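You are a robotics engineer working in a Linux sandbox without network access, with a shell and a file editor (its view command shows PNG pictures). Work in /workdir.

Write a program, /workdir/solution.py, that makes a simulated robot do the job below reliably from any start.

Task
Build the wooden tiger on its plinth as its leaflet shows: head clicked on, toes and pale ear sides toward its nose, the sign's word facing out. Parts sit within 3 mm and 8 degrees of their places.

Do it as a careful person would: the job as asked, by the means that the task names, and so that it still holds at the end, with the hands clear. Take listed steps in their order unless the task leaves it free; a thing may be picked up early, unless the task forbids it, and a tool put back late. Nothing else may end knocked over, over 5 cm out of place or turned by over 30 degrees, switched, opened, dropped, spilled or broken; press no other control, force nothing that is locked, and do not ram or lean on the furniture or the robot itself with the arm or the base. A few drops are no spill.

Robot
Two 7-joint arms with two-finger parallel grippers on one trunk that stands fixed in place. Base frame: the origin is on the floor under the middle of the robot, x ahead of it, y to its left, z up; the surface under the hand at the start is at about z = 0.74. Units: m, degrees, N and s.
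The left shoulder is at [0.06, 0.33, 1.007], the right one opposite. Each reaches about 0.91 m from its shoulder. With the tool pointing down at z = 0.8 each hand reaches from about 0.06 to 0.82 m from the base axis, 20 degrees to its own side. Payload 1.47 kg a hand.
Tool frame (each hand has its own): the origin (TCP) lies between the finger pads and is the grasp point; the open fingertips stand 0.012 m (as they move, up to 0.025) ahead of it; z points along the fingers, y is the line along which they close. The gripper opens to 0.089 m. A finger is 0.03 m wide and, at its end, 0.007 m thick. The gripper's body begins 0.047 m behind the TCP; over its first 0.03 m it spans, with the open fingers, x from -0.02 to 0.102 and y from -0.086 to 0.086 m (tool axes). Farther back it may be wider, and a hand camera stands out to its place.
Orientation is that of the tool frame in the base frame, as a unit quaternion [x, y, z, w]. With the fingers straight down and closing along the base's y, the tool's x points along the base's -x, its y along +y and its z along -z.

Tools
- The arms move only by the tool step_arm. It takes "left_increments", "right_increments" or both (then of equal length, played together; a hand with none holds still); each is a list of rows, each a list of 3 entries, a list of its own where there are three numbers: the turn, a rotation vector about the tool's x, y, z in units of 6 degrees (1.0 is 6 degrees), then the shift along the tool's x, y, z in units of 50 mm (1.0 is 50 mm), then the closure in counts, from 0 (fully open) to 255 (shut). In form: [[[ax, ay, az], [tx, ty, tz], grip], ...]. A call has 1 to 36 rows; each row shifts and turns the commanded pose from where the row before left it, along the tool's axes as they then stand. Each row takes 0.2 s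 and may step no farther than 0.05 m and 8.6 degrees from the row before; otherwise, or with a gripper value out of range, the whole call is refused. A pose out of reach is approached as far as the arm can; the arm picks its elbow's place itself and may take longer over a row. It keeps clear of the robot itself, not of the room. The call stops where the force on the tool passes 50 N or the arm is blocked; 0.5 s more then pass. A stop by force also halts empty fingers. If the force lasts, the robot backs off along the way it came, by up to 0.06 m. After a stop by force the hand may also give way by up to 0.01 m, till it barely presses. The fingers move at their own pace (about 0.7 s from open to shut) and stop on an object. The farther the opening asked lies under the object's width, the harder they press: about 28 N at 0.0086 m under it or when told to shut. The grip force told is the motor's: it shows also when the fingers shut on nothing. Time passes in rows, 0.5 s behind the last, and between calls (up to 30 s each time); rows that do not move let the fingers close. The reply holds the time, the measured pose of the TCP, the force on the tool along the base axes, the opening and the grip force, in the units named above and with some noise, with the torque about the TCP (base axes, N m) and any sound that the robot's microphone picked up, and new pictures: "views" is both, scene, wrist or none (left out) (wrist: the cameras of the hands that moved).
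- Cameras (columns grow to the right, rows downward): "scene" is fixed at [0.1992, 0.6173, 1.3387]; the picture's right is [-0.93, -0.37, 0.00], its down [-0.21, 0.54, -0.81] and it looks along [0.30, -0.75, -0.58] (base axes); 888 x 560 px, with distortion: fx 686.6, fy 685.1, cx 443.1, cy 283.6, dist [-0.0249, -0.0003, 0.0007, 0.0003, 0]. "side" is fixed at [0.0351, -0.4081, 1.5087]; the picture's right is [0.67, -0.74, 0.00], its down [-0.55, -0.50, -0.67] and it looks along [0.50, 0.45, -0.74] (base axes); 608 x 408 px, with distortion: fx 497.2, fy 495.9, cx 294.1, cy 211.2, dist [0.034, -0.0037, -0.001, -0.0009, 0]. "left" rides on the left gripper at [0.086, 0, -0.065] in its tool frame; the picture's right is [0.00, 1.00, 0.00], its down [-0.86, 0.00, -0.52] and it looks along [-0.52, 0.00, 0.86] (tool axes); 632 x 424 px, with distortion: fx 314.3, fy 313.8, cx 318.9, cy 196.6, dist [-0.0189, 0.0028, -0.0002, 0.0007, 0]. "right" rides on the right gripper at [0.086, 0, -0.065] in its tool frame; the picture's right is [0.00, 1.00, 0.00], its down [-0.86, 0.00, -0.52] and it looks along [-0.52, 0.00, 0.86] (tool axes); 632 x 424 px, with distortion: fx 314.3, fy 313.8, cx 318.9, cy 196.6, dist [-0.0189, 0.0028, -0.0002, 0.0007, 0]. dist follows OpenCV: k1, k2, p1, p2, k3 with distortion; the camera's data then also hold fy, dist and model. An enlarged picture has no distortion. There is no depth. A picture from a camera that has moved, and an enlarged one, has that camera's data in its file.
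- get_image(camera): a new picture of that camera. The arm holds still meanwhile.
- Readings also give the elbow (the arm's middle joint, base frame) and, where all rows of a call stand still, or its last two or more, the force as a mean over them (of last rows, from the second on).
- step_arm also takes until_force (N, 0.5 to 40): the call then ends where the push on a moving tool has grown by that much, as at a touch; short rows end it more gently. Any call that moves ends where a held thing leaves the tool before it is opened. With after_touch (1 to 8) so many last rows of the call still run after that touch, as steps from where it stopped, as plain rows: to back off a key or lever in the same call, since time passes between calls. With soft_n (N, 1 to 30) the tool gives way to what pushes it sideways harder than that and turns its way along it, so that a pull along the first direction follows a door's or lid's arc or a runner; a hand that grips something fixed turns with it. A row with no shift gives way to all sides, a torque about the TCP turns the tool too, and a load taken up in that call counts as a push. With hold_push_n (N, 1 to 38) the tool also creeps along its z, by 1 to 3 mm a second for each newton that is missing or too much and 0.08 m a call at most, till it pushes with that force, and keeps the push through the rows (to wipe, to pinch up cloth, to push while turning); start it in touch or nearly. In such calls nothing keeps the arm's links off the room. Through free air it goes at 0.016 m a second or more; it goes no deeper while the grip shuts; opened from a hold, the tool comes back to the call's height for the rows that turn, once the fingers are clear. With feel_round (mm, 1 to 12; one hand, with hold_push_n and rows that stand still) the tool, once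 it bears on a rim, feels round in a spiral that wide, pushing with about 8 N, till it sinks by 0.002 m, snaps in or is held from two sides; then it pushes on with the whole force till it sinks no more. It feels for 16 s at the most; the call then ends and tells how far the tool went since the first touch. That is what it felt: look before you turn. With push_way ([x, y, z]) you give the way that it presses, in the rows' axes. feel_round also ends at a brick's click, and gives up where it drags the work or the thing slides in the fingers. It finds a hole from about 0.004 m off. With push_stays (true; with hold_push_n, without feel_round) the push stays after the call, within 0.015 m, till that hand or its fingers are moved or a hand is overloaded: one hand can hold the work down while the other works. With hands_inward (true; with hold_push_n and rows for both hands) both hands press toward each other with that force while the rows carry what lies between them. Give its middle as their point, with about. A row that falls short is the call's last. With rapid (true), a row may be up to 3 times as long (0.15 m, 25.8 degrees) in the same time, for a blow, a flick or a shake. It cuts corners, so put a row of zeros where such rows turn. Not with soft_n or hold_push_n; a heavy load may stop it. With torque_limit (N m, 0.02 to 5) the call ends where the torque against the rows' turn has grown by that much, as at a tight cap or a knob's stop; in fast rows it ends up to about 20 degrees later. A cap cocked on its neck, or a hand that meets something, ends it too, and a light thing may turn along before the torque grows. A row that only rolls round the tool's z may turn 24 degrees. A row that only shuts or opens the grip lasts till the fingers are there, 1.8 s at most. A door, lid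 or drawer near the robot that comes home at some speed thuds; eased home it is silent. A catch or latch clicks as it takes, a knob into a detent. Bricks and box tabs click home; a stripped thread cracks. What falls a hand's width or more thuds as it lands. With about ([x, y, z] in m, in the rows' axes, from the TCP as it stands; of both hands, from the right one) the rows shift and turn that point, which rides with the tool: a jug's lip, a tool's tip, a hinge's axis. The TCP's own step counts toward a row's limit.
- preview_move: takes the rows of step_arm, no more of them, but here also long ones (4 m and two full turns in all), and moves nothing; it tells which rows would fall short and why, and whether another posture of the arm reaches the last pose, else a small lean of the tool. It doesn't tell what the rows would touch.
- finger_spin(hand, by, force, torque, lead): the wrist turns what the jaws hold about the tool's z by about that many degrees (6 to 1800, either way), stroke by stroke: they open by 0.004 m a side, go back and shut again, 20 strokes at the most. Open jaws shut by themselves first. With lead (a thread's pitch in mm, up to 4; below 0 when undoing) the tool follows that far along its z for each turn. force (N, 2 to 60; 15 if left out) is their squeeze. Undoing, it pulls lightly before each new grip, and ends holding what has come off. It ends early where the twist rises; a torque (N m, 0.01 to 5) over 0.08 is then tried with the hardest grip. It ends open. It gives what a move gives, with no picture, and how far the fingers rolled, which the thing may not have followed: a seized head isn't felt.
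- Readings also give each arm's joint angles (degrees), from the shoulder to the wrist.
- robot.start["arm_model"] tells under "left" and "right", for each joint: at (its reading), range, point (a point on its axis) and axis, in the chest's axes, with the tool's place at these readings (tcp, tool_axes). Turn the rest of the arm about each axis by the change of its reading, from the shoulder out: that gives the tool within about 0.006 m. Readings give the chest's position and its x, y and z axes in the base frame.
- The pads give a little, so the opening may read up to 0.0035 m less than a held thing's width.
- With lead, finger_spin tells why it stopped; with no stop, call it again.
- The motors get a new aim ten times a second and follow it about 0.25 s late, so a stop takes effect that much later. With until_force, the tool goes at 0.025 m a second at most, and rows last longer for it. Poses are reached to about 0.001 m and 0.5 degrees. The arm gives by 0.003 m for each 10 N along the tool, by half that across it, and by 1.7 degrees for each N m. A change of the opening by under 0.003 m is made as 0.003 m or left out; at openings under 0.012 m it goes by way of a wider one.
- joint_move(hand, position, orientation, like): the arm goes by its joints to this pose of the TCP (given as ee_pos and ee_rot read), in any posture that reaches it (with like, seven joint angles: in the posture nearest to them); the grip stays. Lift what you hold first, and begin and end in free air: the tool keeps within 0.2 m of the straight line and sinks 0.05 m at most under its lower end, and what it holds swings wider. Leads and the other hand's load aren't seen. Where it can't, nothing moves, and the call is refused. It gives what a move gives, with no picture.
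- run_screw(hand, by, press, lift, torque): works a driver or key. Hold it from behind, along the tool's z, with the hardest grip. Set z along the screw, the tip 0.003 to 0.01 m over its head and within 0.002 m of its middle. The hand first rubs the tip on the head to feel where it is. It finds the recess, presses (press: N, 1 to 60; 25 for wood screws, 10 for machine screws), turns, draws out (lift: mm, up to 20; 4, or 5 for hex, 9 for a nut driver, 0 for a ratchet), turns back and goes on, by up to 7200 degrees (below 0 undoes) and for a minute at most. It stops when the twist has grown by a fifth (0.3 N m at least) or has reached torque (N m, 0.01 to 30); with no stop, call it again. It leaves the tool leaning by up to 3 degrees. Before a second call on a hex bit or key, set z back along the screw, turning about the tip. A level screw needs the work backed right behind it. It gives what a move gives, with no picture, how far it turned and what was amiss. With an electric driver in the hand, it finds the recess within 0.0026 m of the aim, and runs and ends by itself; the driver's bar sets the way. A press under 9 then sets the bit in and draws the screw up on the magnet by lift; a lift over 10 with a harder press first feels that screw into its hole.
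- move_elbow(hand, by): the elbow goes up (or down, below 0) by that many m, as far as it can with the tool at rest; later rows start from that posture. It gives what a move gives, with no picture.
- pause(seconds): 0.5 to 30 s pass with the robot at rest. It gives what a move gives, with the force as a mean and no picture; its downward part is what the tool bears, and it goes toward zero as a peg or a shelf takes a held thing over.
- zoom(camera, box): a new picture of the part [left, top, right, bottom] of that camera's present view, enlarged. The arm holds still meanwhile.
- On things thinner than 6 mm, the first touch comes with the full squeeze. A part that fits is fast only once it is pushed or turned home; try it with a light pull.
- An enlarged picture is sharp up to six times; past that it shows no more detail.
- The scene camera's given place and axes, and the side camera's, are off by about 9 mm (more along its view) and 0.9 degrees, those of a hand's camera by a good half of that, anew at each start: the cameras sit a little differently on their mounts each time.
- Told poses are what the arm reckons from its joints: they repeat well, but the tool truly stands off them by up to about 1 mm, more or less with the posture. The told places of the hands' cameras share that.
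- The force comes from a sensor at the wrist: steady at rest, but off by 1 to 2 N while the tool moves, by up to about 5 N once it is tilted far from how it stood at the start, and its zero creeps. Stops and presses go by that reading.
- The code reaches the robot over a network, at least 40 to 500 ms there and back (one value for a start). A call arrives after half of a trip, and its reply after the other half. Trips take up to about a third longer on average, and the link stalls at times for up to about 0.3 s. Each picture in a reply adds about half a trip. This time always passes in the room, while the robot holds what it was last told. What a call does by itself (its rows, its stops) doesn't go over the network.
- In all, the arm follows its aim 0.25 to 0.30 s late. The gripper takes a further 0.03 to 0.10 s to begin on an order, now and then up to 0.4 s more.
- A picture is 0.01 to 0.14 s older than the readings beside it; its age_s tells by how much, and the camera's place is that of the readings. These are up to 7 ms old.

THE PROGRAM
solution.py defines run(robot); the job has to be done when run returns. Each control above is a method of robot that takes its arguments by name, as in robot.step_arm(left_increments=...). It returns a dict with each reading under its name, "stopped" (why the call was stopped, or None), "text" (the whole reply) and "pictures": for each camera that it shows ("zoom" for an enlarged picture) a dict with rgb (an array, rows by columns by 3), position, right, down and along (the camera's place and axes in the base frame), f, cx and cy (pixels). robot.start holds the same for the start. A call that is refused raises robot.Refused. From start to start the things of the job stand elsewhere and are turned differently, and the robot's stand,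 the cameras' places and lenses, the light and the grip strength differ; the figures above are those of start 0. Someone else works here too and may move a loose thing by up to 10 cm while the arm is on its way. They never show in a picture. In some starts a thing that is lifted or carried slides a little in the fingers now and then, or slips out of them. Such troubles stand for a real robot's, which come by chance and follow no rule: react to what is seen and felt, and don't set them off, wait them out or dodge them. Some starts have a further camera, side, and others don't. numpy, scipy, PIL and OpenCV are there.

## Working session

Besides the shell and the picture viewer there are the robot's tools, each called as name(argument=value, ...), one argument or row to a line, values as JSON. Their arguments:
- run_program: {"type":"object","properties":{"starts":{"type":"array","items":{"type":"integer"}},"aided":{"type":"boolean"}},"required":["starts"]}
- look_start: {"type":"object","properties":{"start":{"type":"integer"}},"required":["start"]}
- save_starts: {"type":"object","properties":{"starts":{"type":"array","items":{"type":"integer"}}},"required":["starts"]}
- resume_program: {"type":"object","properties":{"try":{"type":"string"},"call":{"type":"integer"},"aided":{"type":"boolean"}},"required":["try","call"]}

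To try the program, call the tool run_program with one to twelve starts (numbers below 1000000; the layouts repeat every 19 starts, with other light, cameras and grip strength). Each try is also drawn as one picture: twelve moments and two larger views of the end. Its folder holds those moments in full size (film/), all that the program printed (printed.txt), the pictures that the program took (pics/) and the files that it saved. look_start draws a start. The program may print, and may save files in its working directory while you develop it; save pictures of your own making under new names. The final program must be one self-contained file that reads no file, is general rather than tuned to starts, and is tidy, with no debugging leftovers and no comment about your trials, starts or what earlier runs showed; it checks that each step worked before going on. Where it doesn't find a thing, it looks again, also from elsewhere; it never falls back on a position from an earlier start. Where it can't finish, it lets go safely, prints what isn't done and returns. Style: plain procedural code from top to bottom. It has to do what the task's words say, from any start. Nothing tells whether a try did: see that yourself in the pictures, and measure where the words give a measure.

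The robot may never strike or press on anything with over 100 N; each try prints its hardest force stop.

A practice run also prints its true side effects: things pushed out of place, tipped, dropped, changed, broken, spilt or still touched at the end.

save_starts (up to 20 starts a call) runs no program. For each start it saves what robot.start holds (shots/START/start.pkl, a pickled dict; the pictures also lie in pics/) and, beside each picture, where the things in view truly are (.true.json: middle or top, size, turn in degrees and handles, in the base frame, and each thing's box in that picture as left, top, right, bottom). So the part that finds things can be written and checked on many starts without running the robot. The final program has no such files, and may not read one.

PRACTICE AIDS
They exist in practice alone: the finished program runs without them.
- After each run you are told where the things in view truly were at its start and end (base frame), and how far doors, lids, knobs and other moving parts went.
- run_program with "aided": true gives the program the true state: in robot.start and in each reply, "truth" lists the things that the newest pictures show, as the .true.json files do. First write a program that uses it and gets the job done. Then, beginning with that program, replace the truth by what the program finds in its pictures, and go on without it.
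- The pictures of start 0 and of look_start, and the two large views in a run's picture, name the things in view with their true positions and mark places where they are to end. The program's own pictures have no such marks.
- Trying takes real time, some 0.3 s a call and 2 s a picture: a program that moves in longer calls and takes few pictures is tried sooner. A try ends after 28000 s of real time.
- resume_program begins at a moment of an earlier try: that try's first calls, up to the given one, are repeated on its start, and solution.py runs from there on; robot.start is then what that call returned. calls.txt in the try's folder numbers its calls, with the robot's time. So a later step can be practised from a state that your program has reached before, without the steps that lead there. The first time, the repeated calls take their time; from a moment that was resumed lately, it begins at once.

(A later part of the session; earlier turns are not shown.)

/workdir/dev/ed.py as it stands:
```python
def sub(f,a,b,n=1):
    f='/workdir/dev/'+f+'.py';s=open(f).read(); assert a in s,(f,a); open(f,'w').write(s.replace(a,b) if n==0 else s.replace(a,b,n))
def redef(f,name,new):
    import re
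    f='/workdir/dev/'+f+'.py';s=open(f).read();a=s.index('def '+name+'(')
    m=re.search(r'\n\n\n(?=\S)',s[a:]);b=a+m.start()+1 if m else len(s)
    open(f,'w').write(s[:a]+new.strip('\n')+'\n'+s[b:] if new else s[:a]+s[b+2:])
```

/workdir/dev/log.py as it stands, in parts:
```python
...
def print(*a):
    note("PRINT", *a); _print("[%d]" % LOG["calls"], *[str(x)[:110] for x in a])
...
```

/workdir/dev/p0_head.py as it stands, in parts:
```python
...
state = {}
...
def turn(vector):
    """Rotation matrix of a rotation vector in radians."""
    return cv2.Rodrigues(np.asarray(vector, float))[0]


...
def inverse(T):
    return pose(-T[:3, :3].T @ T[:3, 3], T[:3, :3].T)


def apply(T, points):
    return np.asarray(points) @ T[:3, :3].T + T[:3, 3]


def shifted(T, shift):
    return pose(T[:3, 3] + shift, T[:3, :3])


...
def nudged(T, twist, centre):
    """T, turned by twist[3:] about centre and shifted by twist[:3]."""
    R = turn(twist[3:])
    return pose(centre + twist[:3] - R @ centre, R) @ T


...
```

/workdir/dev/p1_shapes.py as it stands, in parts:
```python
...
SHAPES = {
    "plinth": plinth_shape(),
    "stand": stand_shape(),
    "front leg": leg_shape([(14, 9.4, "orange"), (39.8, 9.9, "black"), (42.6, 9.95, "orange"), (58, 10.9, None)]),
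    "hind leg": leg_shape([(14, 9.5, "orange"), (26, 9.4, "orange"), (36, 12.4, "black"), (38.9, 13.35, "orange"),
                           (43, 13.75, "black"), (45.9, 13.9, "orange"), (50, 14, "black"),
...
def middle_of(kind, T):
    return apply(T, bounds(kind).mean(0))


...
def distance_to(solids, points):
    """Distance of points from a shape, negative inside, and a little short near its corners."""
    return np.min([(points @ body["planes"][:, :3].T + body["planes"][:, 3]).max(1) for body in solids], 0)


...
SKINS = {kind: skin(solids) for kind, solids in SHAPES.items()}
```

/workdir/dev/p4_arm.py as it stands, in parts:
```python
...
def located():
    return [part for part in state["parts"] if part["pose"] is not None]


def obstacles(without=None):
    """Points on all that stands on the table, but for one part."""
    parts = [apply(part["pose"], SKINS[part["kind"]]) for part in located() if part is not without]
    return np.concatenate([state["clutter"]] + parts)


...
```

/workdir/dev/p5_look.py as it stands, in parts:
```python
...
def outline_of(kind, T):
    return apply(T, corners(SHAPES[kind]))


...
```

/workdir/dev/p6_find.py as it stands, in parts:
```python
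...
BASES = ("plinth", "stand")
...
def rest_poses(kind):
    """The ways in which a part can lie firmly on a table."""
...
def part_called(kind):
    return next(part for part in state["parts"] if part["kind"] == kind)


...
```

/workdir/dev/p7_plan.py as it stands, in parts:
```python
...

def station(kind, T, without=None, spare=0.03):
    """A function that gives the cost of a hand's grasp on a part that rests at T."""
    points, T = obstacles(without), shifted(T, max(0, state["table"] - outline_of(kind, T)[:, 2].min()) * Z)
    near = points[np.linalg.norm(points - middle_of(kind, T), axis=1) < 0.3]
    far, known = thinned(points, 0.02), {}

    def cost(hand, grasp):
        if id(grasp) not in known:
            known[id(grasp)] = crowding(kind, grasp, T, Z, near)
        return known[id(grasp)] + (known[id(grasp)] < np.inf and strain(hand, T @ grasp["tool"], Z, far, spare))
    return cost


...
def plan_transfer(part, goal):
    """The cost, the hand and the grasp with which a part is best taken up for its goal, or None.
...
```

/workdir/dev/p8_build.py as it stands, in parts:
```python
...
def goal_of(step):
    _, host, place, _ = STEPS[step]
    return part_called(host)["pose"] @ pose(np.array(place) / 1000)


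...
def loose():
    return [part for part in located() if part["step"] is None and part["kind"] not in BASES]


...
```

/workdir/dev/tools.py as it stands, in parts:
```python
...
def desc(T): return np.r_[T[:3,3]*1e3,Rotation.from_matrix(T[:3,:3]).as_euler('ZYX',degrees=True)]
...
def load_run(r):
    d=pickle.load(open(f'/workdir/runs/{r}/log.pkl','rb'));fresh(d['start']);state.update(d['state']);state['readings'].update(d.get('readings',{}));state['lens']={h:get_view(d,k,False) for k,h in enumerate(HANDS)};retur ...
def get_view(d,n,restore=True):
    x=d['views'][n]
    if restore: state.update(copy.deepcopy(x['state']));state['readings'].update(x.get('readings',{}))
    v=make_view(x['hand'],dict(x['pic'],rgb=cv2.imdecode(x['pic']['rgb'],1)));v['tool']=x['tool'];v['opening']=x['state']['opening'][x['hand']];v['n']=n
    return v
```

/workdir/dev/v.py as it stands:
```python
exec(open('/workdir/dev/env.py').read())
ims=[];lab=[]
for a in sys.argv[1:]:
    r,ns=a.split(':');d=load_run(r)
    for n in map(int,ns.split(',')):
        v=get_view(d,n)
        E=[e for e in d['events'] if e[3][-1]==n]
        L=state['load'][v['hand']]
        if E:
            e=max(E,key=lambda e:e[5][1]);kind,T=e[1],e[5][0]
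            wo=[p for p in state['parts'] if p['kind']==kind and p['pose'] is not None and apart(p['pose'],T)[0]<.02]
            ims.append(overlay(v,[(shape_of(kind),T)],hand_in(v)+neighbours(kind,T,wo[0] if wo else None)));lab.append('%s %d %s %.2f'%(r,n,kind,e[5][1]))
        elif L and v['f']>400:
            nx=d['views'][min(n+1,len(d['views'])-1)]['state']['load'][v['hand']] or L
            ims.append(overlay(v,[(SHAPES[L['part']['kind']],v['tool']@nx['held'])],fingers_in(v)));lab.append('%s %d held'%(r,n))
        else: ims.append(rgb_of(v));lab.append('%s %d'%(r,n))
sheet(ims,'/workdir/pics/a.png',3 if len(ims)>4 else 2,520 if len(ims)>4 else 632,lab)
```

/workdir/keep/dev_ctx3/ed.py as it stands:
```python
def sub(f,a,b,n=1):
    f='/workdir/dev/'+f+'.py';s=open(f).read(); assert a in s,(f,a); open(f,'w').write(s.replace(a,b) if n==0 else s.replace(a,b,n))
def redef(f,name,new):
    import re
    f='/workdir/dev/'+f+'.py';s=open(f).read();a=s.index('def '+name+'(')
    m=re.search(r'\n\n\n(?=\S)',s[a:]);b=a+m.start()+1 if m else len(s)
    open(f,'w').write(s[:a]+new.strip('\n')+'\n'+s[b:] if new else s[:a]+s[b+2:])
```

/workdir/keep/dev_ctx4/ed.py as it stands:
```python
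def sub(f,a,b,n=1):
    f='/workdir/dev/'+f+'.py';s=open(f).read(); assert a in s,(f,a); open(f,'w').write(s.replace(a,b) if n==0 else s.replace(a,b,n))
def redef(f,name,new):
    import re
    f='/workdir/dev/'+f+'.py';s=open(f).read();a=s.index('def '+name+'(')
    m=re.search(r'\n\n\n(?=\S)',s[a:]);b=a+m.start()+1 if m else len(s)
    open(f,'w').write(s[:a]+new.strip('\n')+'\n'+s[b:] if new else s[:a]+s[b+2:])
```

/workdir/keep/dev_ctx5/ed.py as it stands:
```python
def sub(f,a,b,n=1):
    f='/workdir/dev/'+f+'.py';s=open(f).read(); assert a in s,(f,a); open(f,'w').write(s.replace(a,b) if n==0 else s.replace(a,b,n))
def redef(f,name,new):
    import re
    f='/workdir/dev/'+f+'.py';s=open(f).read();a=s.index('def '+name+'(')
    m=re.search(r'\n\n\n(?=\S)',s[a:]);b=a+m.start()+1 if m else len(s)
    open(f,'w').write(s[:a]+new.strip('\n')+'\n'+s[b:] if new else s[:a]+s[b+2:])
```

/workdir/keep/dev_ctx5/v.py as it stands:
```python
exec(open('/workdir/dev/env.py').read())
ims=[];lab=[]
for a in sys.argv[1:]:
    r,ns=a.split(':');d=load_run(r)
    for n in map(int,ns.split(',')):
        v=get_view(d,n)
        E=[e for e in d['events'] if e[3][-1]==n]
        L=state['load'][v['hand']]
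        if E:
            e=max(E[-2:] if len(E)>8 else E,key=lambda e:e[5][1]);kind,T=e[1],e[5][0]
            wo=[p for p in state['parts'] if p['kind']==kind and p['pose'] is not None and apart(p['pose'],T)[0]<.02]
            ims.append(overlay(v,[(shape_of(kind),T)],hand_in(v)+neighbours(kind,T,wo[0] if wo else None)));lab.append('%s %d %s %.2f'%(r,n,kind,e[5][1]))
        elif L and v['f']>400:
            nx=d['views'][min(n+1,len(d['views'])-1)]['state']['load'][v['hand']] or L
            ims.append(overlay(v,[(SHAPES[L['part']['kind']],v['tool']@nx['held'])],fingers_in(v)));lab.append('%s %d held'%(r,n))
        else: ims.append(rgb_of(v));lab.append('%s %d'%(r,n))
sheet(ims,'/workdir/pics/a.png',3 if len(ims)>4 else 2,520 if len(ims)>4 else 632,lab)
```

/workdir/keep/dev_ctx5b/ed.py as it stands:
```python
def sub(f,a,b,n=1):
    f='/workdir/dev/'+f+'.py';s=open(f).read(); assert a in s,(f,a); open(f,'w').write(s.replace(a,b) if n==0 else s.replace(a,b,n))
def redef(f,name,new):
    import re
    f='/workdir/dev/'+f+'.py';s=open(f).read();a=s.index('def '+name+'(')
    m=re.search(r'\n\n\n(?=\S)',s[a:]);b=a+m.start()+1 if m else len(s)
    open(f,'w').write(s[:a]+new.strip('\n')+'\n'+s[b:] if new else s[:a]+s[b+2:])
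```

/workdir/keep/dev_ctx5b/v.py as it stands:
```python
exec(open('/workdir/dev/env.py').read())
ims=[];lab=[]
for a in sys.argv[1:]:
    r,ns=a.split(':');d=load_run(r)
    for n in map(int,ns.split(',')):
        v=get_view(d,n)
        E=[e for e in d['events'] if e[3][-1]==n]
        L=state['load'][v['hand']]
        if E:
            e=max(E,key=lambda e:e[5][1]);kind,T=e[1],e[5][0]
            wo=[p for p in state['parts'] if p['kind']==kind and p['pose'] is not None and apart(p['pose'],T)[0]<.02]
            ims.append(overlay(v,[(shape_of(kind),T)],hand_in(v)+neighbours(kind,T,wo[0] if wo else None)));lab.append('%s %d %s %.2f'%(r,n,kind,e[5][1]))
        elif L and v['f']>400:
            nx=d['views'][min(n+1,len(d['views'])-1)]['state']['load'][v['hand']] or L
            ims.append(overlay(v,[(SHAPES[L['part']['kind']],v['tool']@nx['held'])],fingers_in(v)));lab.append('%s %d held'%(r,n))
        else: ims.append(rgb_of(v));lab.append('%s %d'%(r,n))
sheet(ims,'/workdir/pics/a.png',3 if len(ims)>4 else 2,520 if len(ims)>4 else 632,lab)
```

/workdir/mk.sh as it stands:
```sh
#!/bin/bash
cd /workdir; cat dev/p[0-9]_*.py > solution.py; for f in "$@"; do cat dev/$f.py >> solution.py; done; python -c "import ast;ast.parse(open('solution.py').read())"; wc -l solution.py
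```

```bash
cd /workdir; cat dev/p5_look.py
```

```text
# ---------------------------------------------------------------- looking

GOOD_FIT = 0.6
FRONT = {"ear": 0, "sign": 1}  # the axis against which a flat part faces
SIGHT = 0.29  # the usual distance of a close look


def make_view(hand, picture):
    """A picture without distortion, with the pose of the tool that took it."""
    rgb, f, (cx, cy) = picture["rgb"], picture["f"], (picture["cx"], picture["cy"])
    size = rgb.shape[1::-1]
    if "dist" in picture:
        lens, square = (np.array([[f, 0, cx], [0, fy, cy], [0, 0, 1]]) for fy in (picture["fy"], f))
        maps = cv2.initUndistortRectifyMap(lens, np.array(picture["dist"]), None, square, size, cv2.CV_32FC1)
        rgb = cv2.remap(rgb, *maps, cv2.INTER_LINEAR, borderMode=cv2.BORDER_REPLICATE)
    axes = Rotation.from_matrix(np.transpose([picture["right"], picture["down"], picture["along"]])).as_matrix()
    return {"hand": hand, "tool": pose(picture["position"], axes) @ inverse(CAMERA), "opening": state["opening"][hand],
            "f": f, "centre": np.array([cx, cy]), "size": np.array(size),
            "smooth": cv2.GaussianBlur(rgb.astype(np.float32), (0, 0), 0.8)}


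def planned_view(hand, T):
    """The whole view that a hand's camera would have with the tool at T."""
    return dict(state["lens"][hand], tool=T, opening=state["opening"][hand])


def snap(hand, points=None):
    """A new picture from a hand's camera, enlarged round some points if they are given."""
    if points is None:
        picture = call("get_image", camera=hand)["pictures"][hand]
    else:
        whole = planned_view(hand, tool(hand))
        pixels = np.clip(project(whole, points)[0], 0, whole["size"])
        low, high = pixels.min(0), pixels.max(0)
        size = np.clip((high - low) * 1.15 + 24, (105, 70), whole["size"])
        corner = np.clip((low + high - size) / 2, 0, whole["size"] - size)
        picture = call("zoom", camera=hand, box=np.r_[corner, corner + size].astype(int).tolist())["pictures"]["zoom"]
    view = make_view(hand, picture)
    state["offset"][hand] = inverse(told_tool(hand)) @ view["tool"]
    return view


def fingers_in(view):
    return [(body, view["tool"]) for body in finger_shape(view["opening"])]


def hand_in(view):
    """The (solid, pose) pairs of the fingers in a picture, and of what they hold."""
    load = state["load"][view["hand"]]
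    held = [(body, view["tool"] @ load["held"]) for body in SHAPES[load["part"]["kind"]]] if load else []
    return fingers_in(view) + held


def covering(view, placed, grow=0):
    """Mask of the pixels that (solid, pose) pairs cover."""
    mask = np.zeros(view["size"][::-1], np.uint8)
    for body, T in placed:
        pixels, depth = project(view, apply(T, body["points"]))
        if (depth > 0.005).any():
            outline = np.clip(pixels[depth > 0.005], -9999, 9999).round().astype(np.int32)
            cv2.fillConvexPoly(mask, cv2.convexHull(outline), 1)
    return cv2.dilate(mask, np.ones((2 * grow + 1, 2 * grow + 1), np.uint8)) > 0


def outline_of(kind, T):
    return apply(T, corners(SHAPES[kind]))


def shape_of(kind):
    """A part's solids. The plinth is seen as one piece with the legs that stand in it."""
    legs = [STEPS[part["step"]] for part in state["parts"] if kind == "plinth" and part["step"] in LEGS]
    return SHAPES[kind] + [solid(body["points"] * 1000 + place, body["colour"], body["mark"])
                           for leg, _, place, _ in legs for body in SHAPES[leg]]


def neighbours(kind, T, without=None):
    """The (solid, pose) pairs of the known parts that are near enough to hide a part or to show behind it."""
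    near, own = [], cKDTree(apply(T, SKINS[kind][::20]))
    for part in state["parts"]:
        place = part["pose"]
        if kind == "plinth" and part["step"] is not None:
            place = None if part["step"] in LEGS else T @ part["seat"]
        if place is not None and part is not without:
            if own.query(apply(place, SKINS[part["kind"]][::20]))[0].min() < (0.2 if kind == "plinth" else 0.08):
                near += [(body, place) for body in SHAPES[part["kind"]]]
    return near


def shown(view, kind, T, others=()):
    """The share of a part that lies in a picture, clear of the hand and of other (solid, pose) pairs."""
    pixels, depth = project(view, apply(T, SKINS[kind][::len(SKINS[kind]) // 100]))
    seen = in_picture(view, pixels, 3) & (depth > 0.02)
    seen[seen] = first_hits(view, pixels[seen], hand_in(view) + list(others))[1] > depth[seen] - 0.001
    return seen.mean()


def sight_line(view, point):
    return camera_of(view)[:3, 3] - point


def view_merit(view, kind, T, others):
    """How well a part would show in a view: from near, from aslant and, if it has a front, from there."""
    sight = sight_line(view, middle_of(kind, T))
    facing = -unit(sight) @ T[:3, FRONT[kind]] if kind in FRONT else 1
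    if np.linalg.norm(sight) > 0.4 or not 18 < lean(unit(sight)) < 58 or abs(facing) < 0.35:
        return 0.0
    line = middle_of(kind, T) + np.linspace(0.2, 1, 20)[:, None] * sight
    screened = len(state["clutter"]) and cKDTree(line).query(state["clutter"])[0].min() < 0.012
    return shown(view, kind, T, others) * (0.5 if screened else 1) * (0.6 if kind == "sign" and facing < 0 else 1)


def look_at(kind, T, without=None, radius=0.0, unlike=None):
    """An enlarged picture of a part's place and a radius round it, or None if it can't be seen.

    A hand moves for it if it has to, or to look from another side than the view unlike.
    """
    others, points, middle = neighbours(kind, T, without), thinned(obstacles()), middle_of(kind, T)
    spots = [(0.05, hand, tool(hand)) for hand in HANDS if not radius]
    stances = ((0, SIGHT), (0, 0.37), (-15, 0.35))
    for hand, yaw, (pitch, distance) in itertools.product(HANDS, range(0, 360, 30), stances):
        axes = downward(yaw + 13 * state["mishaps"], pitch)
        G = pose(middle - apply(pose(axes=axes) @ CAMERA, about(X, 6) @ Z * distance), axes)
        way, angle = apart(tool(hand), G)
        spots.append((-0.1 * way - 0.0002 * angle - 2 * radius * (distance > SIGHT), hand, G))
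    spots = [(bonus + view_merit(view, kind, T, others), hand, G) for bonus, hand, G in spots
             if (view := planned_view(hand, G))
             and not (unlike and unit(sight_line(view, middle)) @ unit(sight_line(unlike, middle)) > 0.75)]
    for worth, hand, G in sorted(spots, key=lambda spot: -spot[0]):
        if worth < 0.1:
            break
        if apart(tool(hand), G)[0] > 0.002:
            angles = posture(hand, G) if G[1, 3] * side_of(hand) > -0.2 else None
            if angles is None or swing_clearance(hand, angles, angles, points) < 0.025:
                continue
            park(other(hand))
            travel(hand, G)
        return snap(hand, np.r_[outline_of(kind, T), ring(radius, middle)])
    return None


def refit(kind, T, views, reach, without=None, sink=0.001, tilt=1.5, others=()):
    """Fit a resting part to pictures, from a pose near the right one. Gives the pose and the last picture's support."""
    solids, others = shape_of(kind), neighbours(kind, T, without) + list(others)
    sightings = [(view, np.eye(4), hand_in(view) + others) for view in views]
    tilt = tilt if abs(T[2, 2]) > 0.95 else 3 * tilt
    T = fit(solids, sightings, T, prior((2 * reach, 2 * reach, sink), (tilt, tilt, 25)), reach)
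    return T, *support(views[-1], solids, T, sightings[-1][2])


def first_good(fits):
    """The first (pose, support, ...) fit that is well borne out, or else the best one."""
    best = next(fits)
    while best[1] < 0.78 and (found := next(fits, None)):
        best = max(best, found, key=lambda candidate: candidate[1] - 0.04 * (candidate is found))
    return best


def merit(fitted):
    """How much speaks for a (pose, support, length of edge) fit against others."""
    return (fitted[1] - 0.45) * fitted[2]


def by_its_word(view, T, others):
    """The sign's pose, turned so that its word lies where a picture shows it, if it does."""
    plate, word = SHAPES["sign"][:2]
    poses = [T @ twin for twin in twins("sign")]
    return max(poses, key=lambda U: max(0.6, support(view, [word], U, others + [(plate, U)])[0]))


def best_twin(kind, T, view, without=None, bias=1.0):
    """The fit of a resting part at a pose or, if that is better by more than bias, of one of its twins."""
    starts = [T @ twin for twin in twins(kind)]
    if kind == "sign":
        starts = [by_its_word(view, T, hand_in(view) + neighbours(kind, T, without))]
    fits = [refit(kind, start, [view], 0.003, without, 0.002) for start in starts]
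    return max(fits, key=lambda fitted: merit(fitted) * (bias if fitted is fits[0] else 1))


def measure(part, views, reach, least=GOOD_FIT, **options):
    """A part's pose from pictures of its place. Raises a mishap if it is not there."""
    shifts = np.r_[[0 * Z], ring(reach, 0)[::4], ring(2 * reach, 0)[::2]]
    T, share, _ = first_good(refit(part["kind"], shifted(part["pose"], shift), views, reach, part, **options)
                             for shift in shifts)
    if share < least:
        raise Mishap(f"the {part['kind']} is not where it was")
    return T


def place_camera(hand, views):
    """Find roughly where a camera sits on its hand, from where the open fingers show dark in all its pictures."""
    state["camera"][hand], view = CAMERA, views[0]
    light = cv2.GaussianBlur(np.log(np.max([each["smooth"].sum(2) for each in views], 0) + 30), (0, 0), 2)
    places, normals, tints = outline_samples(view, pad_shape(OPEN), view["tool"], fingers_in(view)[2:], 300)
    shifts = grid(*[np.linspace(-most, most, 25) for most in (0.018, 0.018, 0.036)])
    contrasts = []
    for shift in shifts:
        pixels = project(view, places - camera_of(view)[:3, :3] @ shift)[0]
        inner, outer = cv2.remap(light, np.float32([pixels - 4 * normals, pixels + 4 * normals]), None,
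                                 cv2.INTER_LINEAR, borderMode=cv2.BORDER_REPLICATE)
        contrasts.append((outer - inner) @ tints[:, 2])
    state["camera"][hand] = CAMERA @ pose(shifts[np.argmax(contrasts)])


def calibrate(views, parts, reach):
    """Adjust the cameras' mounts, the table's height and the parts' places till all pictures agree.

    The open fingers show in each picture and fix where the cameras sit on the hands.
    Each picture's own pose may give by as much as the arm's reckoning is off.
    """
    sigma = np.r_[[0.005, 0.005, 0.01, 0.015, 0.015, 0.015] * 2, 0.002,
                  ([0.0007] * 3 + [0.0026] * 3) * len(views), [0.02, 0.02, 0.2] * len(parts)]
    blocks = np.cumsum([12, 1, 6 * len(views)])
    moved, pads = np.zeros(len(sigma)), pad_shape(OPEN)
    pairs = [(i, k) for i, view in enumerate(views) for k, part in enumerate(parts)
             if shown(view, part["kind"], part["pose"]) > 0.6]
    for window in reaches(reach):
        rows = []
        for i, k in pairs + [(i, None) for i in range(len(views))]:
            view, camera = views[i], camera_of(views[i])
            if k is None:
                places, ways, offset, weight = edge_offsets(view, pads, view["tool"], fingers_in(view)[2:], window / 2)
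            else:
                kind, T = parts[k]["kind"], parts[k]["pose"]
                hidden = hand_in(view) + neighbours(kind, T, parts[k])
                places, ways, offset, weight = edge_offsets(view, SHAPES[kind], T, hidden, window, 400)
            slope = np.zeros((len(places), len(sigma)))
            mounts, table, own, placing = np.split(slope, blocks, 1)
            way, first = ways @ camera[:3, :3], 6 * HANDS.index(view["hand"])
            mounts[:, first:first + 6] = -np.c_[way, np.cross(apply(inverse(camera), places), way)]
            if k is not None:
                table[:, 0] = ways[:, 2]
                own[:, 6 * i:6 * i + 6] = -np.c_[ways, np.cross(places - view["tool"][:3, 3], ways)]
                placing[:, 3 * k:3 * k + 3] = np.c_[ways[:, :2], np.cross(places - T[:3, 3], ways)[:, 2]]
            rows.append((slope, offset, weight * (0.5 if k is None else 0.1)))
        step = solve(*map(np.concatenate, zip(*rows)), max(window / 2, 0.0005), np.diag(sigma ** -2), -moved)
        moved += step
        mounts, table, own, placing = np.split(step, blocks)
        state["table"] += table[0]
        for hand, twist in zip(HANDS, mounts.reshape(2, 6)):
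            state["camera"][hand] = state["camera"][hand] @ pose(twist[:3], turn(twist[3:]))
        for view, twist in zip(views, own.reshape(-1, 6)):
            view["tool"] = nudged(view["tool"], twist, view["tool"][:3, 3])
        for part, (x, y, yaw) in zip(parts, placing.reshape(-1, 3)):
            part["pose"] = nudged(part["pose"], np.array([x, y, table[0], 0, 0, yaw]), part["pose"][:3, 3])
```

```bash
cd /workdir; cat dev/p4_arm.py; cat dev/env.py dev/slip.py
```

```text
# ---------------------------------------------------------------- the arms

def call(name, **arguments):
    reply = getattr(state["robot"], name)(**arguments)
    state["readings"].update(reply)
    return reply


def reading(hand, name):
    return np.array(state["readings"][f"{hand}_{name}"], float)


def other(hand):
    return HANDS[1 - HANDS.index(hand)]


def side_of(hand):
    """The sign of y on a hand's own side."""
    return 1 if hand == "left" else -1


def told_tool(hand):
    return pose(reading(hand, "ee_pos"), Rotation.from_quat(reading(hand, "ee_rot")).as_matrix())


def tool(hand):
    """The tool's pose, in step with the place last told for its camera."""
    return told_tool(hand) @ state["offset"][hand]


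def chain(hand, angles):
    """The joints' axes and points, and the tool's pose, at these joint angles."""
    model, T = state["arm"][hand], state["chest"]
    axes, points = [], []
    for axis, point, angle in zip(model["axis"], model["point"], angles - model["at"]):
        axes.append(T[:3, :3] @ axis)
        points.append(T[:3, :3] @ point + T[:3, 3])
        R = about(axis, angle)
        T = T @ pose(point - R @ point, R)
    return np.array(axes), np.array(points), T @ pose(model["tcp"], model["tool_axes"].T)


def solve_arm(hand, goal, angles, swivel, margins):
    """Joint angles near the given ones that reach a pose and keep margins to the joints' ends, or None."""
    low, high = state["arm"][hand]["range"].T + margins * [[1], [-1]]
    for count in range(40):
        axes, points, T = chain(hand, angles)
        error = np.r_[goal[:3, 3] - T[:3, 3], 0.3 * turn_vector(goal[:3, :3] @ T[:3, :3].T)]
        if np.linalg.norm(error) < 0.0005 and count > 8:
            return angles if low[6] < angles[6] < high[6] else None
        slopes = np.r_[np.cross(axes, T[:3, 3] - points).T, 0.3 * axes.T]
        back = slopes.T @ np.linalg.inv(slopes @ slopes.T + 2e-4 * np.eye(6))
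        ease = np.clip(angles, low + 8, high - 8) - angles
        ease[2] = 0.5 * (swivel - angles[2])
        step = np.degrees(back @ error) + (count < 14) * (np.eye(7) - back @ slopes) @ ease
        angles = angles + step * min(1, 25 / max(np.abs(step).max(), 1e-9))
        angles = np.r_[np.clip(angles, low, high)[:6], wrap(angles[6])]
    return None


def posture(hand, goal, near=None):
    """Elbow-up joint angles for a tool pose, or None. With near, they continue from those angles."""
    margins = np.array([(12, 12, 12, 30, 12, 12, 12), (12, 12, 12, 8, 12, 12, 12)])
    if near is not None:
        angles = solve_arm(hand, goal, near, near[2], np.maximum(margins - 9, 3))
        return angles if angles is not None and np.abs(angles - near).max() < 70 else None
    wrist = apply(goal, (0, 0, -0.2)) - apply(state["chest"], state["arm"][hand]["point"][0])
    if np.linalg.norm(wrist) > 0.76:
        return None
    side, azimuth = -side_of(hand), heading(wrist)
    upright = turn(np.cross(goal[:3, 2], -Z)) @ goal[:3, :3]
    seed = np.array([side * azimuth, 0, 0, 115, 0, 65, wrap(side * (azimuth - heading(upright[:, 0])))])
    for swivel in (0, 35, -35):
        angles = solve_arm(hand, goal, seed, swivel, margins)
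        if angles is not None:
            return angles
    return None


def arm_balls(hand, angles):
    """Centres of the balls that cover the wrist, the forearm and the elbow."""
    _, points, T = chain(hand, angles)
    knuckle, wrist, elbow = apply(T, (0, 0, -0.235)), points[4], points[3]
    return np.r_[np.linspace(knuckle, wrist, 3), np.linspace(wrist, elbow, 8)[1:]]


def clearance(solids, T, points, within=0.04):
    """Least distance from a shape at pose T to the table and to some points, up to within."""
    own = corners(solids)
    least = min(within, apply(T, own)[:, 2].min() - state["table"])
    local = apply(inverse(T), points)
    local = local[((local > own.min(0) - within) & (local < own.max(0) + within)).all(1)]
    for body in solids:
        low, high = body["points"].min(0) - within, body["points"].max(0) + within
        near = local[((local > low) & (local < high)).all(1)]
        if len(near):
            least = min(least, distance_to([body], near).min())
    return least


def arm_clearance(hand, angles, points):
    balls = arm_balls(hand, angles)
    least = balls[:, 2].min() - state["table"]
    points = points[points[:, 2] > balls[:, 2].min() - 0.11]
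    if len(points):
        least = min(least, cKDTree(balls).query(points)[0].min())
    return least - 0.065


def hand_shape(hand):
    """The hand as it is now, with what it holds, in the tool frame."""
    solids, load = PALM + finger_shape(state["opening"][hand]), state["load"][hand]
    if load:
        solids = solids + [solid(apply(load["held"], box(*bounds(load["part"]["kind"]).T)) * 1000, None)]
    return solids


def arm_points(hand, angles):
    """Points that cover one arm and its hand, for the other arm to keep clear of."""
    shell = 0.06 * np.array([unit(v) for v in grid(*[(-1, -0.4, 0.4, 1)] * 3)])
    own = apply(chain(hand, angles)[2], skin(hand_shape(hand), 0.008))
    return np.r_[own, (arm_balls(hand, angles)[:, None] + shell).reshape(-1, 3)]


def located():
    return [part for part in state["parts"] if part["pose"] is not None]


def obstacles(without=None):
    """Points on all that stands on the table, but for one part."""
    parts = [apply(part["pose"], SKINS[part["kind"]]) for part in located() if part is not without]
    return np.concatenate([state["clutter"]] + parts)


def thinned(points, step=0.008):
    return points[np.unique((points / step).round().astype(int), axis=0, return_index=True)[1]]


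def swing_clearance(hand, first, last, points):
    """Least clearance along a move by the joints."""
    solids, least = hand_shape(hand), np.inf
    for angles in np.linspace(first, last, int(np.abs(last - first).max() / 3) + 3):
        least = min(least, clearance(solids, chain(hand, angles)[2], points), arm_clearance(hand, angles, points))
    return least


def check_loads(mover, reply):
    """Notice that a hand has lost what it held."""
    for hand, load in state["load"].items():
        told = hand == mover and "left the tool" in (reply["stopped"] or "")
        if load and (told or reading(hand, "finger_gap") < load["width"] / 2):
            state["load"][hand], state["opening"][hand] = None, 0.0
            raise Mishap(f"the {load['part']['kind']} slipped out of the fingers")


def move(hand, name, /, touch=False, **arguments):
    """Make a move that may only be stopped if it is meant to touch something."""
    try:
        reply = call(name, **arguments)
    except state["robot"].Refused as why:
        raise Mishap(f"a move was refused: {why}") from why
    check_loads(hand, reply)
    if reply["stopped"] and not touch:
        raise Mishap(f"the {hand} arm was stopped: {reply['stopped']}")
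    return reply


def follow(hand, poses, **options):
    """Move the tool through poses, one to a row."""
    steps = [inverse(A) @ B for A, B in zip([tool(hand)] + poses, poses)]
    rows = [[(np.degrees(turn_vector(step[:3, :3])) / 6).tolist(), (step[:3, 3] / 0.05).tolist(), state["counts"][hand]]
            for step in steps]
    return move(hand, "step_arm", **{f"{hand}_increments": rows}, **options)


def slide(hand, goal, step=0.04, **options):
    """Move the tool straight to a pose, in rows of at most step."""
    start = tool(hand)
    shift, spin = goal[:3, 3] - start[:3, 3], turn_vector(start[:3, :3].T @ goal[:3, :3])
    count = int(np.clip(np.ceil(max(np.linalg.norm(shift) / step, np.degrees(np.linalg.norm(spin)) / 7)), 1, 36))
    shares = np.arange(1, count + 1) / count
    return follow(hand, [pose(start[:3, 3] + shift * k, start[:3, :3] @ turn(spin * k)) for k in shares], **options)


def still_rows(hand, count=1):
    return {f"{hand}_increments": [[[0, 0, 0], [0, 0, 0], state["counts"][hand]]] * count}


def set_fingers(hand, opening):
    """Drive the fingers to an opening, and tell the gap that they reach."""
    state["counts"][hand] = int(np.interp(opening, (0, 0.022, 0.044, 0.0669, OPEN), (255, 192, 128, 64, 0)))
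    call("step_arm", **still_rows(hand))
    state["opening"][hand] = float(np.clip(reading(hand, "finger_gap"), 0, OPEN))
    return state["opening"][hand]


def find_way(hand, goal):
    """The lowest clear way to a pose: (clearance, where to rise to, where to swing to, its joint angles)."""
    now, start, end = reading(hand, "joint angles"), tool(hand), posture(hand, goal)
    if end is None:
        raise Mishap(f"the {hand} arm cannot reach where it has to go")
    points = np.r_[thinned(obstacles()), arm_points(other(hand), reading(other(hand), "joint angles"))]
    best = (-np.inf,)
    for height in min(start[2, 3], goal[2, 3]) + np.arange(0, 0.4, 0.03):
        up, over = raised(start, height), raised(goal, height)
        first = posture(hand, up, now) if height > start[2, 3] else now
        last = posture(hand, over, end)
        if first is not None and last is not None:
            room = swing_clearance(hand, first, last, points)
            if room > best[0] + 0.002:
                best = (room, up, over, last)
            if room > 0.02:
                break
    return best


def swing(hand, goal, angles, halvings=0):
    """Go to a pose by the joints, in halves if the way strays far from a straight line or is refused."""
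    path = np.linspace(reading(hand, "joint angles"), angles, 25)
    places = np.array([chain(hand, values)[2][:3, 3] for values in path])
    astray = np.linalg.norm(places - np.linspace(places[0], places[-1], len(places)), axis=1).max()
    if astray < 0.12 and places[:, 2].min() > places[[0, -1], 2].min() - 0.03:
        told = goal @ inverse(state["offset"][hand])
        try:
            move(hand, "joint_move", hand=hand, position=told[:3, 3].tolist(), like=angles.tolist(),
                 orientation=Rotation.from_matrix(told[:3, :3]).as_quat().tolist())
            return
        except Mishap as what:
            if halvings > 2 or not isinstance(what.__cause__, state["robot"].Refused):
                raise
    swing(hand, chain(hand, path[12])[2] @ state["offset"][hand], path[12], halvings + 1)
    swing(hand, goal, angles, halvings + 1)


def travel(hand, goal):
    """Bring the tool to a pose, rising over what stands in the way."""
    if apart(tool(hand), goal)[0] < 0.002 and apart(tool(hand), goal)[1] < 2:
        return
    room, *way = find_way(hand, goal)
    while room < 0.012 and tool(hand)[2, 3] < 1.05:
        before = tool(hand)[2, 3]
        slide(hand, shifted(tool(hand), 0.08 * Z))
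        room, *way = find_way(hand, goal)
        if tool(hand)[2, 3] < before + 0.04:
            break
    if room < 0.004:
        raise Mishap(f"the {hand} arm has no clear way")
    up, over, angles = way
    if up[2, 3] > tool(hand)[2, 3] + 0.001:
        slide(hand, up)
    swing(hand, over, angles)
    if over[2, 3] > goal[2, 3] + 0.001:
        slide(hand, goal, 0.02)


def height_map(points, half, empty):
    """The height of the highest point in each centimetre cell, out to half cells from the origin."""
    cells = np.round(points[:, :2] / 0.01).astype(int) + half
    inside = ((cells >= 0) & (cells <= 2 * half)).all(1)
    heights = np.full((2 * half + 1, 2 * half + 1), empty)
    np.maximum.at(heights, tuple(cells[inside].T), points[inside, 2])
    return heights


def low_way(hand, end):
    """Places for the tool, turned as it is, that lead to over a point, round things rather than over them."""
    here, span = tool(hand)[:3, 3], np.arange(-60, 61) * 0.01
    tops = height_map(obstacles() - here * (1, 1, 0), 60, state["table"])
    underside = height_map(here - apply(tool(hand), skin(hand_shape(hand), 0.006)), 20, -1.0)
    heights = ndimage.grey_dilation(ndimage.maximum_filter(tops, 5), structure=underside) + 0.015
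    places = np.c_[grid(span, span) + here[:2], np.maximum(heights.ravel(), here[2])]
    toll = places[:, 2] - here[2] + 0.02 + cKDTree(state["bare"][:, :2]).query(places[:, :2])[0]
    cells = cKDTree(places[:, :2])
    a, b = cells.query_pairs(0.023, output_type="ndarray").T
    costs = sparse.csr_matrix((np.linalg.norm(places[a] - places[b], axis=1) * (toll[a] + toll[b]), (a, b)))
    costs.resize(len(places), len(places))
    first, last = cells.query([here[:2], end[:2]])[1]
    onward, way = sparse.csgraph.dijkstra(costs, False, last, True)[1], [first]
    while way[-1] != last:
        way.append(onward[way[-1]])
    return np.r_[[here], places[way]]


def carry(hand, goal):
    """Bring a held part to a pose, low over the table for as far as can be, so that it never has far to fall."""
    way, poses = low_way(hand, goal[:3, 3]), []
    course = np.r_[0, np.cumsum(np.linalg.norm(np.diff(way, axis=0), axis=1))]
    angles, points = reading(hand, "joint angles"), thinned(obstacles())
    for distance in np.arange(0.025, course[-1], 0.025)[:36]:
        G = pose([np.interp(distance, course, values) for values in way.T], tool(hand)[:3, :3])
        angles = posture(hand, G, angles)
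        if angles is None or arm_clearance(hand, angles, points) < 0.015:
            break
        if G[2, 3] > goal[2, 3] and np.linalg.norm((G - goal)[:2, 3]) < 0.1:
            break
        poses.append(G)
    if poses:
        follow(hand, poses)
    travel(hand, goal)


def park(hand):
    travel(hand, pose((0.25, 0.5 * side_of(hand), 1.15), downward(45 * side_of(hand))))
import pickle,sys,os,time
MODS=globals().get('MODS',sorted(f[:-3] for f in os.listdir('/workdir/dev') if f[0]=='p' and f[1].isdigit()))
for f in MODS: exec(compile(open(f'/workdir/dev/{f}.py').read(),f+'.py','exec'))
exec(open('/workdir/dev/tools.py').read())
NAMES={'tiger plinth':'plinth','front leg':'front leg','hind leg':'hind leg','tiger body':'body','neck ruff':'ruff','tiger head':'head','tiger ear':'ear','tiger tail':'tail','name sign':'sign','parts stand':'stand'}
KINDS=('plinth','stand','front leg','front leg','hind leg','hind leg','body','ruff','head','ear','ear','tail','sign')
def tpose(t):
    k=NAMES[t['name']];R=about(Z,t['yaw']);b=bounds(k).mean(0);c=np.array(t['centre'])
    return pose(np.r_[(c-R@b)[:2],t['foot_top_z'][0]],R)
def fresh(st):
    state.clear()
    state.update(readings=dict(st),offset={h:np.eye(4) for h in HANDS},counts={h:0 for h in HANDS},opening={h:.0889 for h in HANDS},camera={h:CAMERA.copy() for h in HANDS},
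      load={h:None for h in HANDS},table=.74,mishaps=0,parts=[dict(kind=k,pose=None,step=None) for k in KINDS],clutter=np.zeros((0,3)),chest=pose(st['chest position'],np.array(st['chest axes']).T),
      arm={h:{k:np.array(v,float) for k,v in st['arm_model'][h].items()} for h in HANDS})
def survey_data(s):
    d=loadshots('006_start%d'%s);fresh(d['start'])
    V=[dict(make_view(x['hand'],x['pic']),tag=x['tag']) for x in d['shots'] if x['tag']=='survey']
    state['lens']={v['hand']:{k:v[k] for k in('hand','f','centre','size')} for v in V}
    T={}
    for t in d['start']['truth']+sum([x['truth'] for x in d['shots']],[]):
        if t['name'] in NAMES: T[(t['name'],tuple(np.round(t['centre'],2)))]=t
    return V,list(T.values())
STARTS=[0,1,2,3,4,5,7,9,10,13,14,17]


# ======== practice only: let chosen parts fall on their way
SLIP = {}
@wrapped("begin")
def _(o, robot):
    o(robot); rng = np.random.default_rng(int(robot.start["pictures"]["left"]["rgb"].sum()) % 100000)
    SLIP.update(rng=rng, steps=set(rng.choice([0, 2, 4, 5, 6, 6, 7, 8, 9, 10, 10, 10, 9], 4).tolist())); note("WILL DROP", SLIP["steps"])
@wrapped("swing")
def _(o, hand, goal, angles, *a):
    if state["load"][hand] and next_step() in SLIP["steps"]:
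        SLIP["steps"].remove(next_step()); f = SLIP["rng"].choice([0, .1, .4, .7, 1])
        now = reading(hand, "joint angles"); mid = now + f * (angles - now)
        if f: o(hand, chain(hand, mid)[2] @ state["offset"][hand], mid)
        load = state["load"][hand]; state["load"][hand] = None
        note("DROP", load["part"]["kind"], f, f1(middle_of(load["part"]["kind"], tool(hand) @ load["held"]) * 1e3, 0))
        set_fingers(hand, load["opening"]); set_fingers(hand, 0)
        raise Mishap("the %s was dropped" % load["part"]["kind"])
    o(hand, goal, angles, *a)
```

```bash
cd /workdir; sed -n 1,200p dev/tools.py | grep -n "def " ; grep -n -A14 "def load_run" dev/tools.py; grep -n -A12 "def get_view" dev/tools.py
```

```text
6:def rgb_of(view,gam=.7): return (255*(np.clip(view['smooth'],0,255)/255.)**gam).astype('u1').copy()
7:def overlay(view,items,others=[],gam=.7):
16:def loadshots(r): return pickle.load(open(f'/workdir/runs/{r}/shots.pkl','rb'))
17:def desc(T): return np.r_[T[:3,3]*1e3,Rotation.from_matrix(T[:3,:3]).as_euler('ZYX',degrees=True)]
18:def topmap(extra=None,scale=400):
20:    def put(P,col):
27:def load_run(r):
29:def get_view(d,n,restore=True):
27:def load_run(r):
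28-    d=pickle.load(open(f'/workdir/runs/{r}/log.pkl','rb'));fresh(d['start']);state.update(d['state']);state['readings'].update(d.get('readings',{}));state['lens']={h:get_view(d,k,False) for k,h in enumerate(HANDS)};return d
29-def get_view(d,n,restore=True):
30-    x=d['views'][n]
31-    if restore: state.update(copy.deepcopy(x['state']));state['readings'].update(x.get('readings',{}))
32-    v=make_view(x['hand'],dict(x['pic'],rgb=cv2.imdecode(x['pic']['rgb'],1)));v['tool']=x['tool'];v['opening']=x['state']['opening'][x['hand']];v['n']=n
33-    return v
29:def get_view(d,n,restore=True):
30-    x=d['views'][n]
31-    if restore: state.update(copy.deepcopy(x['state']));state['readings'].update(x.get('readings',{}))
32-    v=make_view(x['hand'],dict(x['pic'],rgb=cv2.imdecode(x['pic']['rgb'],1)));v['tool']=x['tool'];v['opening']=x['state']['opening'][x['hand']];v['n']=n
33-    return v
```

```bash
cd /workdir; export OMP_NUM_THREADS=1 OPENBLAS_NUM_THREADS=1; cat > /tmp/t1.py <<'EOF'
import copy
exec(open('/workdir/dev/env.py').read())
d=load_run('021_start28')
v=get_view(d,101)
print('table',state['table'])
ear=[p for p in loose() if p['kind']=='ear']
for p in ear:
    T=p['pose']; print(desc(T), outline_of('ear',T)[:,2].min()-state['table'], [round(float(np.degrees(np.arccos(np.clip(R[2,:3]@T[2,:3],-1,1)))),1) for R in rest_poses('ear')])
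    print([R[2,:3].round(2) for R in rest_poses('ear')])
    t=time.time(); r=plan_transfer(p,goal_of(8)); print(r and r[0], time.time()-t)
    rest=max(rest_poses('ear'),key=lambda R:R[2,:3]@T[2,:3])
    for ang in (0,2,3,4,6):
      for ax in (Y,Z):
        R=turn(np.cross(T[:3,:3]@rest[2,:3],Z))
        m=middle_of('ear',T)
        U=nudged(T,np.r_[0*Z,np.cross(T[:3,:3]@rest[2,:3],Z)],m)
        U=nudged(U,np.r_[0*Z,U[:3,:3]@ax*np.radians(ang)],m)
        U=shifted(U,(state['table']-outline_of('ear',U)[:,2].min())*Z)
        p['pose']=U
        r=plan_transfer(p,goal_of(8)); print(ang,ax,r and (round(r[0],1),r[2]['pinch']))
EOF
python /tmp/t1.py
```

```text
table 0.7387165677164563
[ 528.03 -199.22  758.55   -5.51  -85.51  -72.35] 0.01563194992433281 [175.5, 4.5, 85.5, 93.7, 88.6]
[array([-1.,  0., -0.]), array([1., 0., 0.]), array([-0.  , -0.95,  0.3 ]), array([0.  , 0.95, 0.3 ]), array([0., 0., 1.])]
None 1.8243038654327393
0 [0. 1. 0.] None
0 [0. 0. 1.] None
2 [0. 1. 0.] None
2 [0. 0. 1.] None
3 [0. 1. 0.] None
3 [0. 0. 1.] None
4 [0. 1. 0.] None
4 [0. 0. 1.] None
6 [0. 1. 0.] None
6 [0. 0. 1.] None
```

```bash
cd /workdir; export OMP_NUM_THREADS=1 OPENBLAS_NUM_THREADS=1; cat > /tmp/t1.py <<'EOF'
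import copy
exec(open('/workdir/dev/env.py').read())
d=load_run('021_start28')
v=get_view(d,101)
p=[p for p in loose() if p['kind']=='ear'][0]
T0=p['pose']
S=part_called('stand')['pose']; print('stand',desc(S))
print('ear in stand',desc(inverse(S)@T0))
for q in loose(): print(q['kind'],desc(inverse(S)@q['pose']))
rest=max(rest_poses('ear'),key=lambda R:R[2,:3]@T0[2,:3])
U0=nudged(T0,np.r_[0*Z,np.cross(T0[:3,:3]@rest[2,:3],Z)],middle_of('ear',T0))
for name,T in(('as is',T0),('level',U0)):
  for dz in (-1,0,0.5,1,2):
    p['pose']=shifted(T,dz*Z/1000)
    r=plan_transfer(p,goal_of(8)); print(name,dz,'mid over stand %.1f'%((middle_of('ear',p['pose'])-S[:3,3])[2]*1e3-16),r and (round(r[0],1),r[2]['pinch']))
EOF
python /tmp/t1.py; python dev/v.py 021_start28:99,100,111,116
```

```text
stand [ 503.57 -213.45  739.95  -82.26    0.34    0.26]
ear in stand [-10.92  26.24  18.42  81.57 -85.33 -77.19]
ear [-10.92  26.24  18.42  81.57 -85.33 -77.19]
tail [-196.6    74.27    7.21   64.72  -13.07   95.64]
sign [ -0.81 -27.86   3.04   0.56   0.83  -0.46]
as is -1 mid over stand 2.0 None
as is 0 mid over stand 3.0 None
as is 0.5 mid over stand 3.5 None
as is 1 mid over stand 4.0 (np.float64(19.1), 4)
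as is 2 mid over stand 5.0 (np.float64(11.5), 2)
level -1 mid over stand 2.0 None
level 0 mid over stand 3.0 None
level 0.5 mid over stand 3.5 (np.float64(9.5), 2)
level 1 mid over stand 4.0 (np.float64(9.1), 2)
level 2 mid over stand 5.0 (np.float64(8.5), 2)
```

View /workdir/pics/a.png

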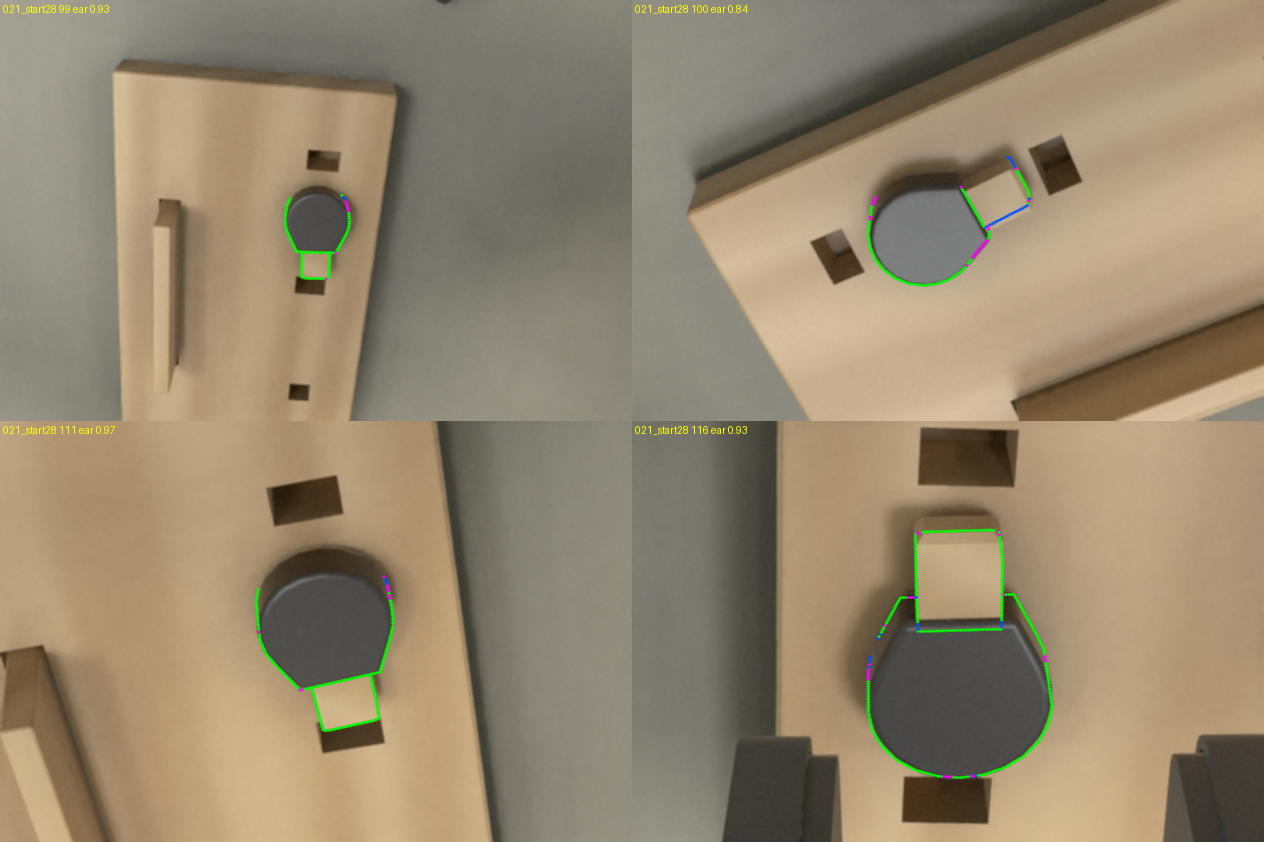

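```bash
cd /workdir; cp -r dev keep/dev_ctx6; cd dev; PYTHONPATH=. python - <<'EOF'
from ed import *
sub('p7_plan.py','''def station(kind, T, without=None, spare=0.03):
    """A function that gives the cost of a hand's grasp on a part that rests at T."""
    points, T = obstacles(without), shifted(T, max(0, state["table"] - outline_of(kind, T)[:, 2].min()) * Z)
''','''def lifted_out(kind, T):
    """A pose, raised out of the table or a base where a picture's error has put it a little way in."""
    depths = [-distance_to(SHAPES[part["kind"]], apply(inverse(part["pose"]) @ T, SKINS[kind])).min()
              for part in located() if part["kind"] in BASES]
    sunk = [depth for depth in depths if depth < 0.003] + [state["table"] - outline_of(kind, T)[:, 2].min()]
    return shifted(T, max(0, *sunk) * Z)


def station(kind, T, without=None, spare=0.03):
    """A function that gives the cost of a hand's grasp on a part that rests at T."""
    points, T = obstacles(without), lifted_out(kind, T)
''')
EOF
cd ..; export OMP_NUM_THREADS=1 OPENBLAS_NUM_THREADS=1; python /tmp/t1.py; ./mk.sh log
```

```text
stand [ 503.57 -213.45  739.95  -82.26    0.34    0.26]
ear in stand [-10.92  26.24  18.42  81.57 -85.33 -77.19]
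ear [-10.92  26.24  18.42  81.57 -85.33 -77.19]
tail [-196.6    74.27    7.21   64.72  -13.07   95.64]
sign [ -0.81 -27.86   3.04   0.56   0.83  -0.46]
as is -1 mid over stand 2.0 None
as is 0 mid over stand 3.0 None
as is 0.5 mid over stand 3.5 None
as is 1 mid over stand 4.0 (np.float64(19.1), 4)
as is 2 mid over stand 5.0 (np.float64(11.5), 2)
level -1 mid over stand 2.0 None
level 0 mid over stand 3.0 None
level 0.5 mid over stand 3.5 (np.float64(9.5), 2)
level 1 mid over stand 4.0 (np.float64(9.1), 2)
level 2 mid over stand 5.0 (np.float64(8.5), 2)
2362 solution.pyTraceback (most recent call last):
  File "<stdin>", line 2, in <module>
  File "/workdir/dev/ed.py", line 2, in sub
    f='/workdir/dev/'+f+'.py';s=open(f).read(); assert a in s,(f,a); open(f,'w').write(s.replace(a,b) if n==0 else s.replace(a,b,n))
                                ~~~~^^^
FileNotFoundError: [Errno 2] No such file or directory: '/workdir/dev/p7_plan.py.py'
```

```bash
cd /workdir/dev; PYTHONPATH=. python - <<'EOF'
from ed import *
sub('p7_plan','''def station(kind, T, without=None, spare=0.03):
    """A function that gives the cost of a hand's grasp on a part that rests at T."""
    points, T = obstacles(without), shifted(T, max(0, state["table"] - outline_of(kind, T)[:, 2].min()) * Z)
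''','''def lifted_out(kind, T):
    """A pose, raised out of the table or a base where a picture's error has put it a little way in."""
    depths = [-distance_to(SHAPES[part["kind"]], apply(inverse(part["pose"]) @ T, SKINS[kind])).min()
              for part in located() if part["kind"] in BASES]
    sunk = [depth for depth in depths if depth < 0.003] + [state["table"] - outline_of(kind, T)[:, 2].min()]
    return shifted(T, max(0, *sunk) * Z)


def station(kind, T, without=None, spare=0.03):
    """A function that gives the cost of a hand's grasp on a part that rests at T."""
    points, T = obstacles(without), lifted_out(kind, T)
''')
EOF
cd ..; export OMP_NUM_THREADS=1 OPENBLAS_NUM_THREADS=1; python /tmp/t1.py; ./mk.sh log
```

```text
stand [ 503.57 -213.45  739.95  -82.26    0.34    0.26]
ear in stand [-10.92  26.24  18.42  81.57 -85.33 -77.19]
ear [-10.92  26.24  18.42  81.57 -85.33 -77.19]
tail [-196.6    74.27    7.21   64.72  -13.07   95.64]
sign [ -0.81 -27.86   3.04   0.56   0.83  -0.46]
as is -1 mid over stand 2.0 (np.float64(12.9), 2)
as is 0 mid over stand 3.0 (np.float64(12.9), 2)
as is 0.5 mid over stand 3.5 (np.float64(12.9), 2)
as is 1 mid over stand 4.0 (np.float64(12.9), 2)
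as is 2 mid over stand 5.0 (np.float64(11.5), 2)
level -1 mid over stand 2.0 (np.float64(8.9), 2)
level 0 mid over stand 3.0 (np.float64(8.9), 2)
level 0.5 mid over stand 3.5 (np.float64(8.9), 2)
level 1 mid over stand 4.0 (np.float64(8.9), 2)
level 2 mid over stand 5.0 (np.float64(8.5), 2)
2370 solution.py
```

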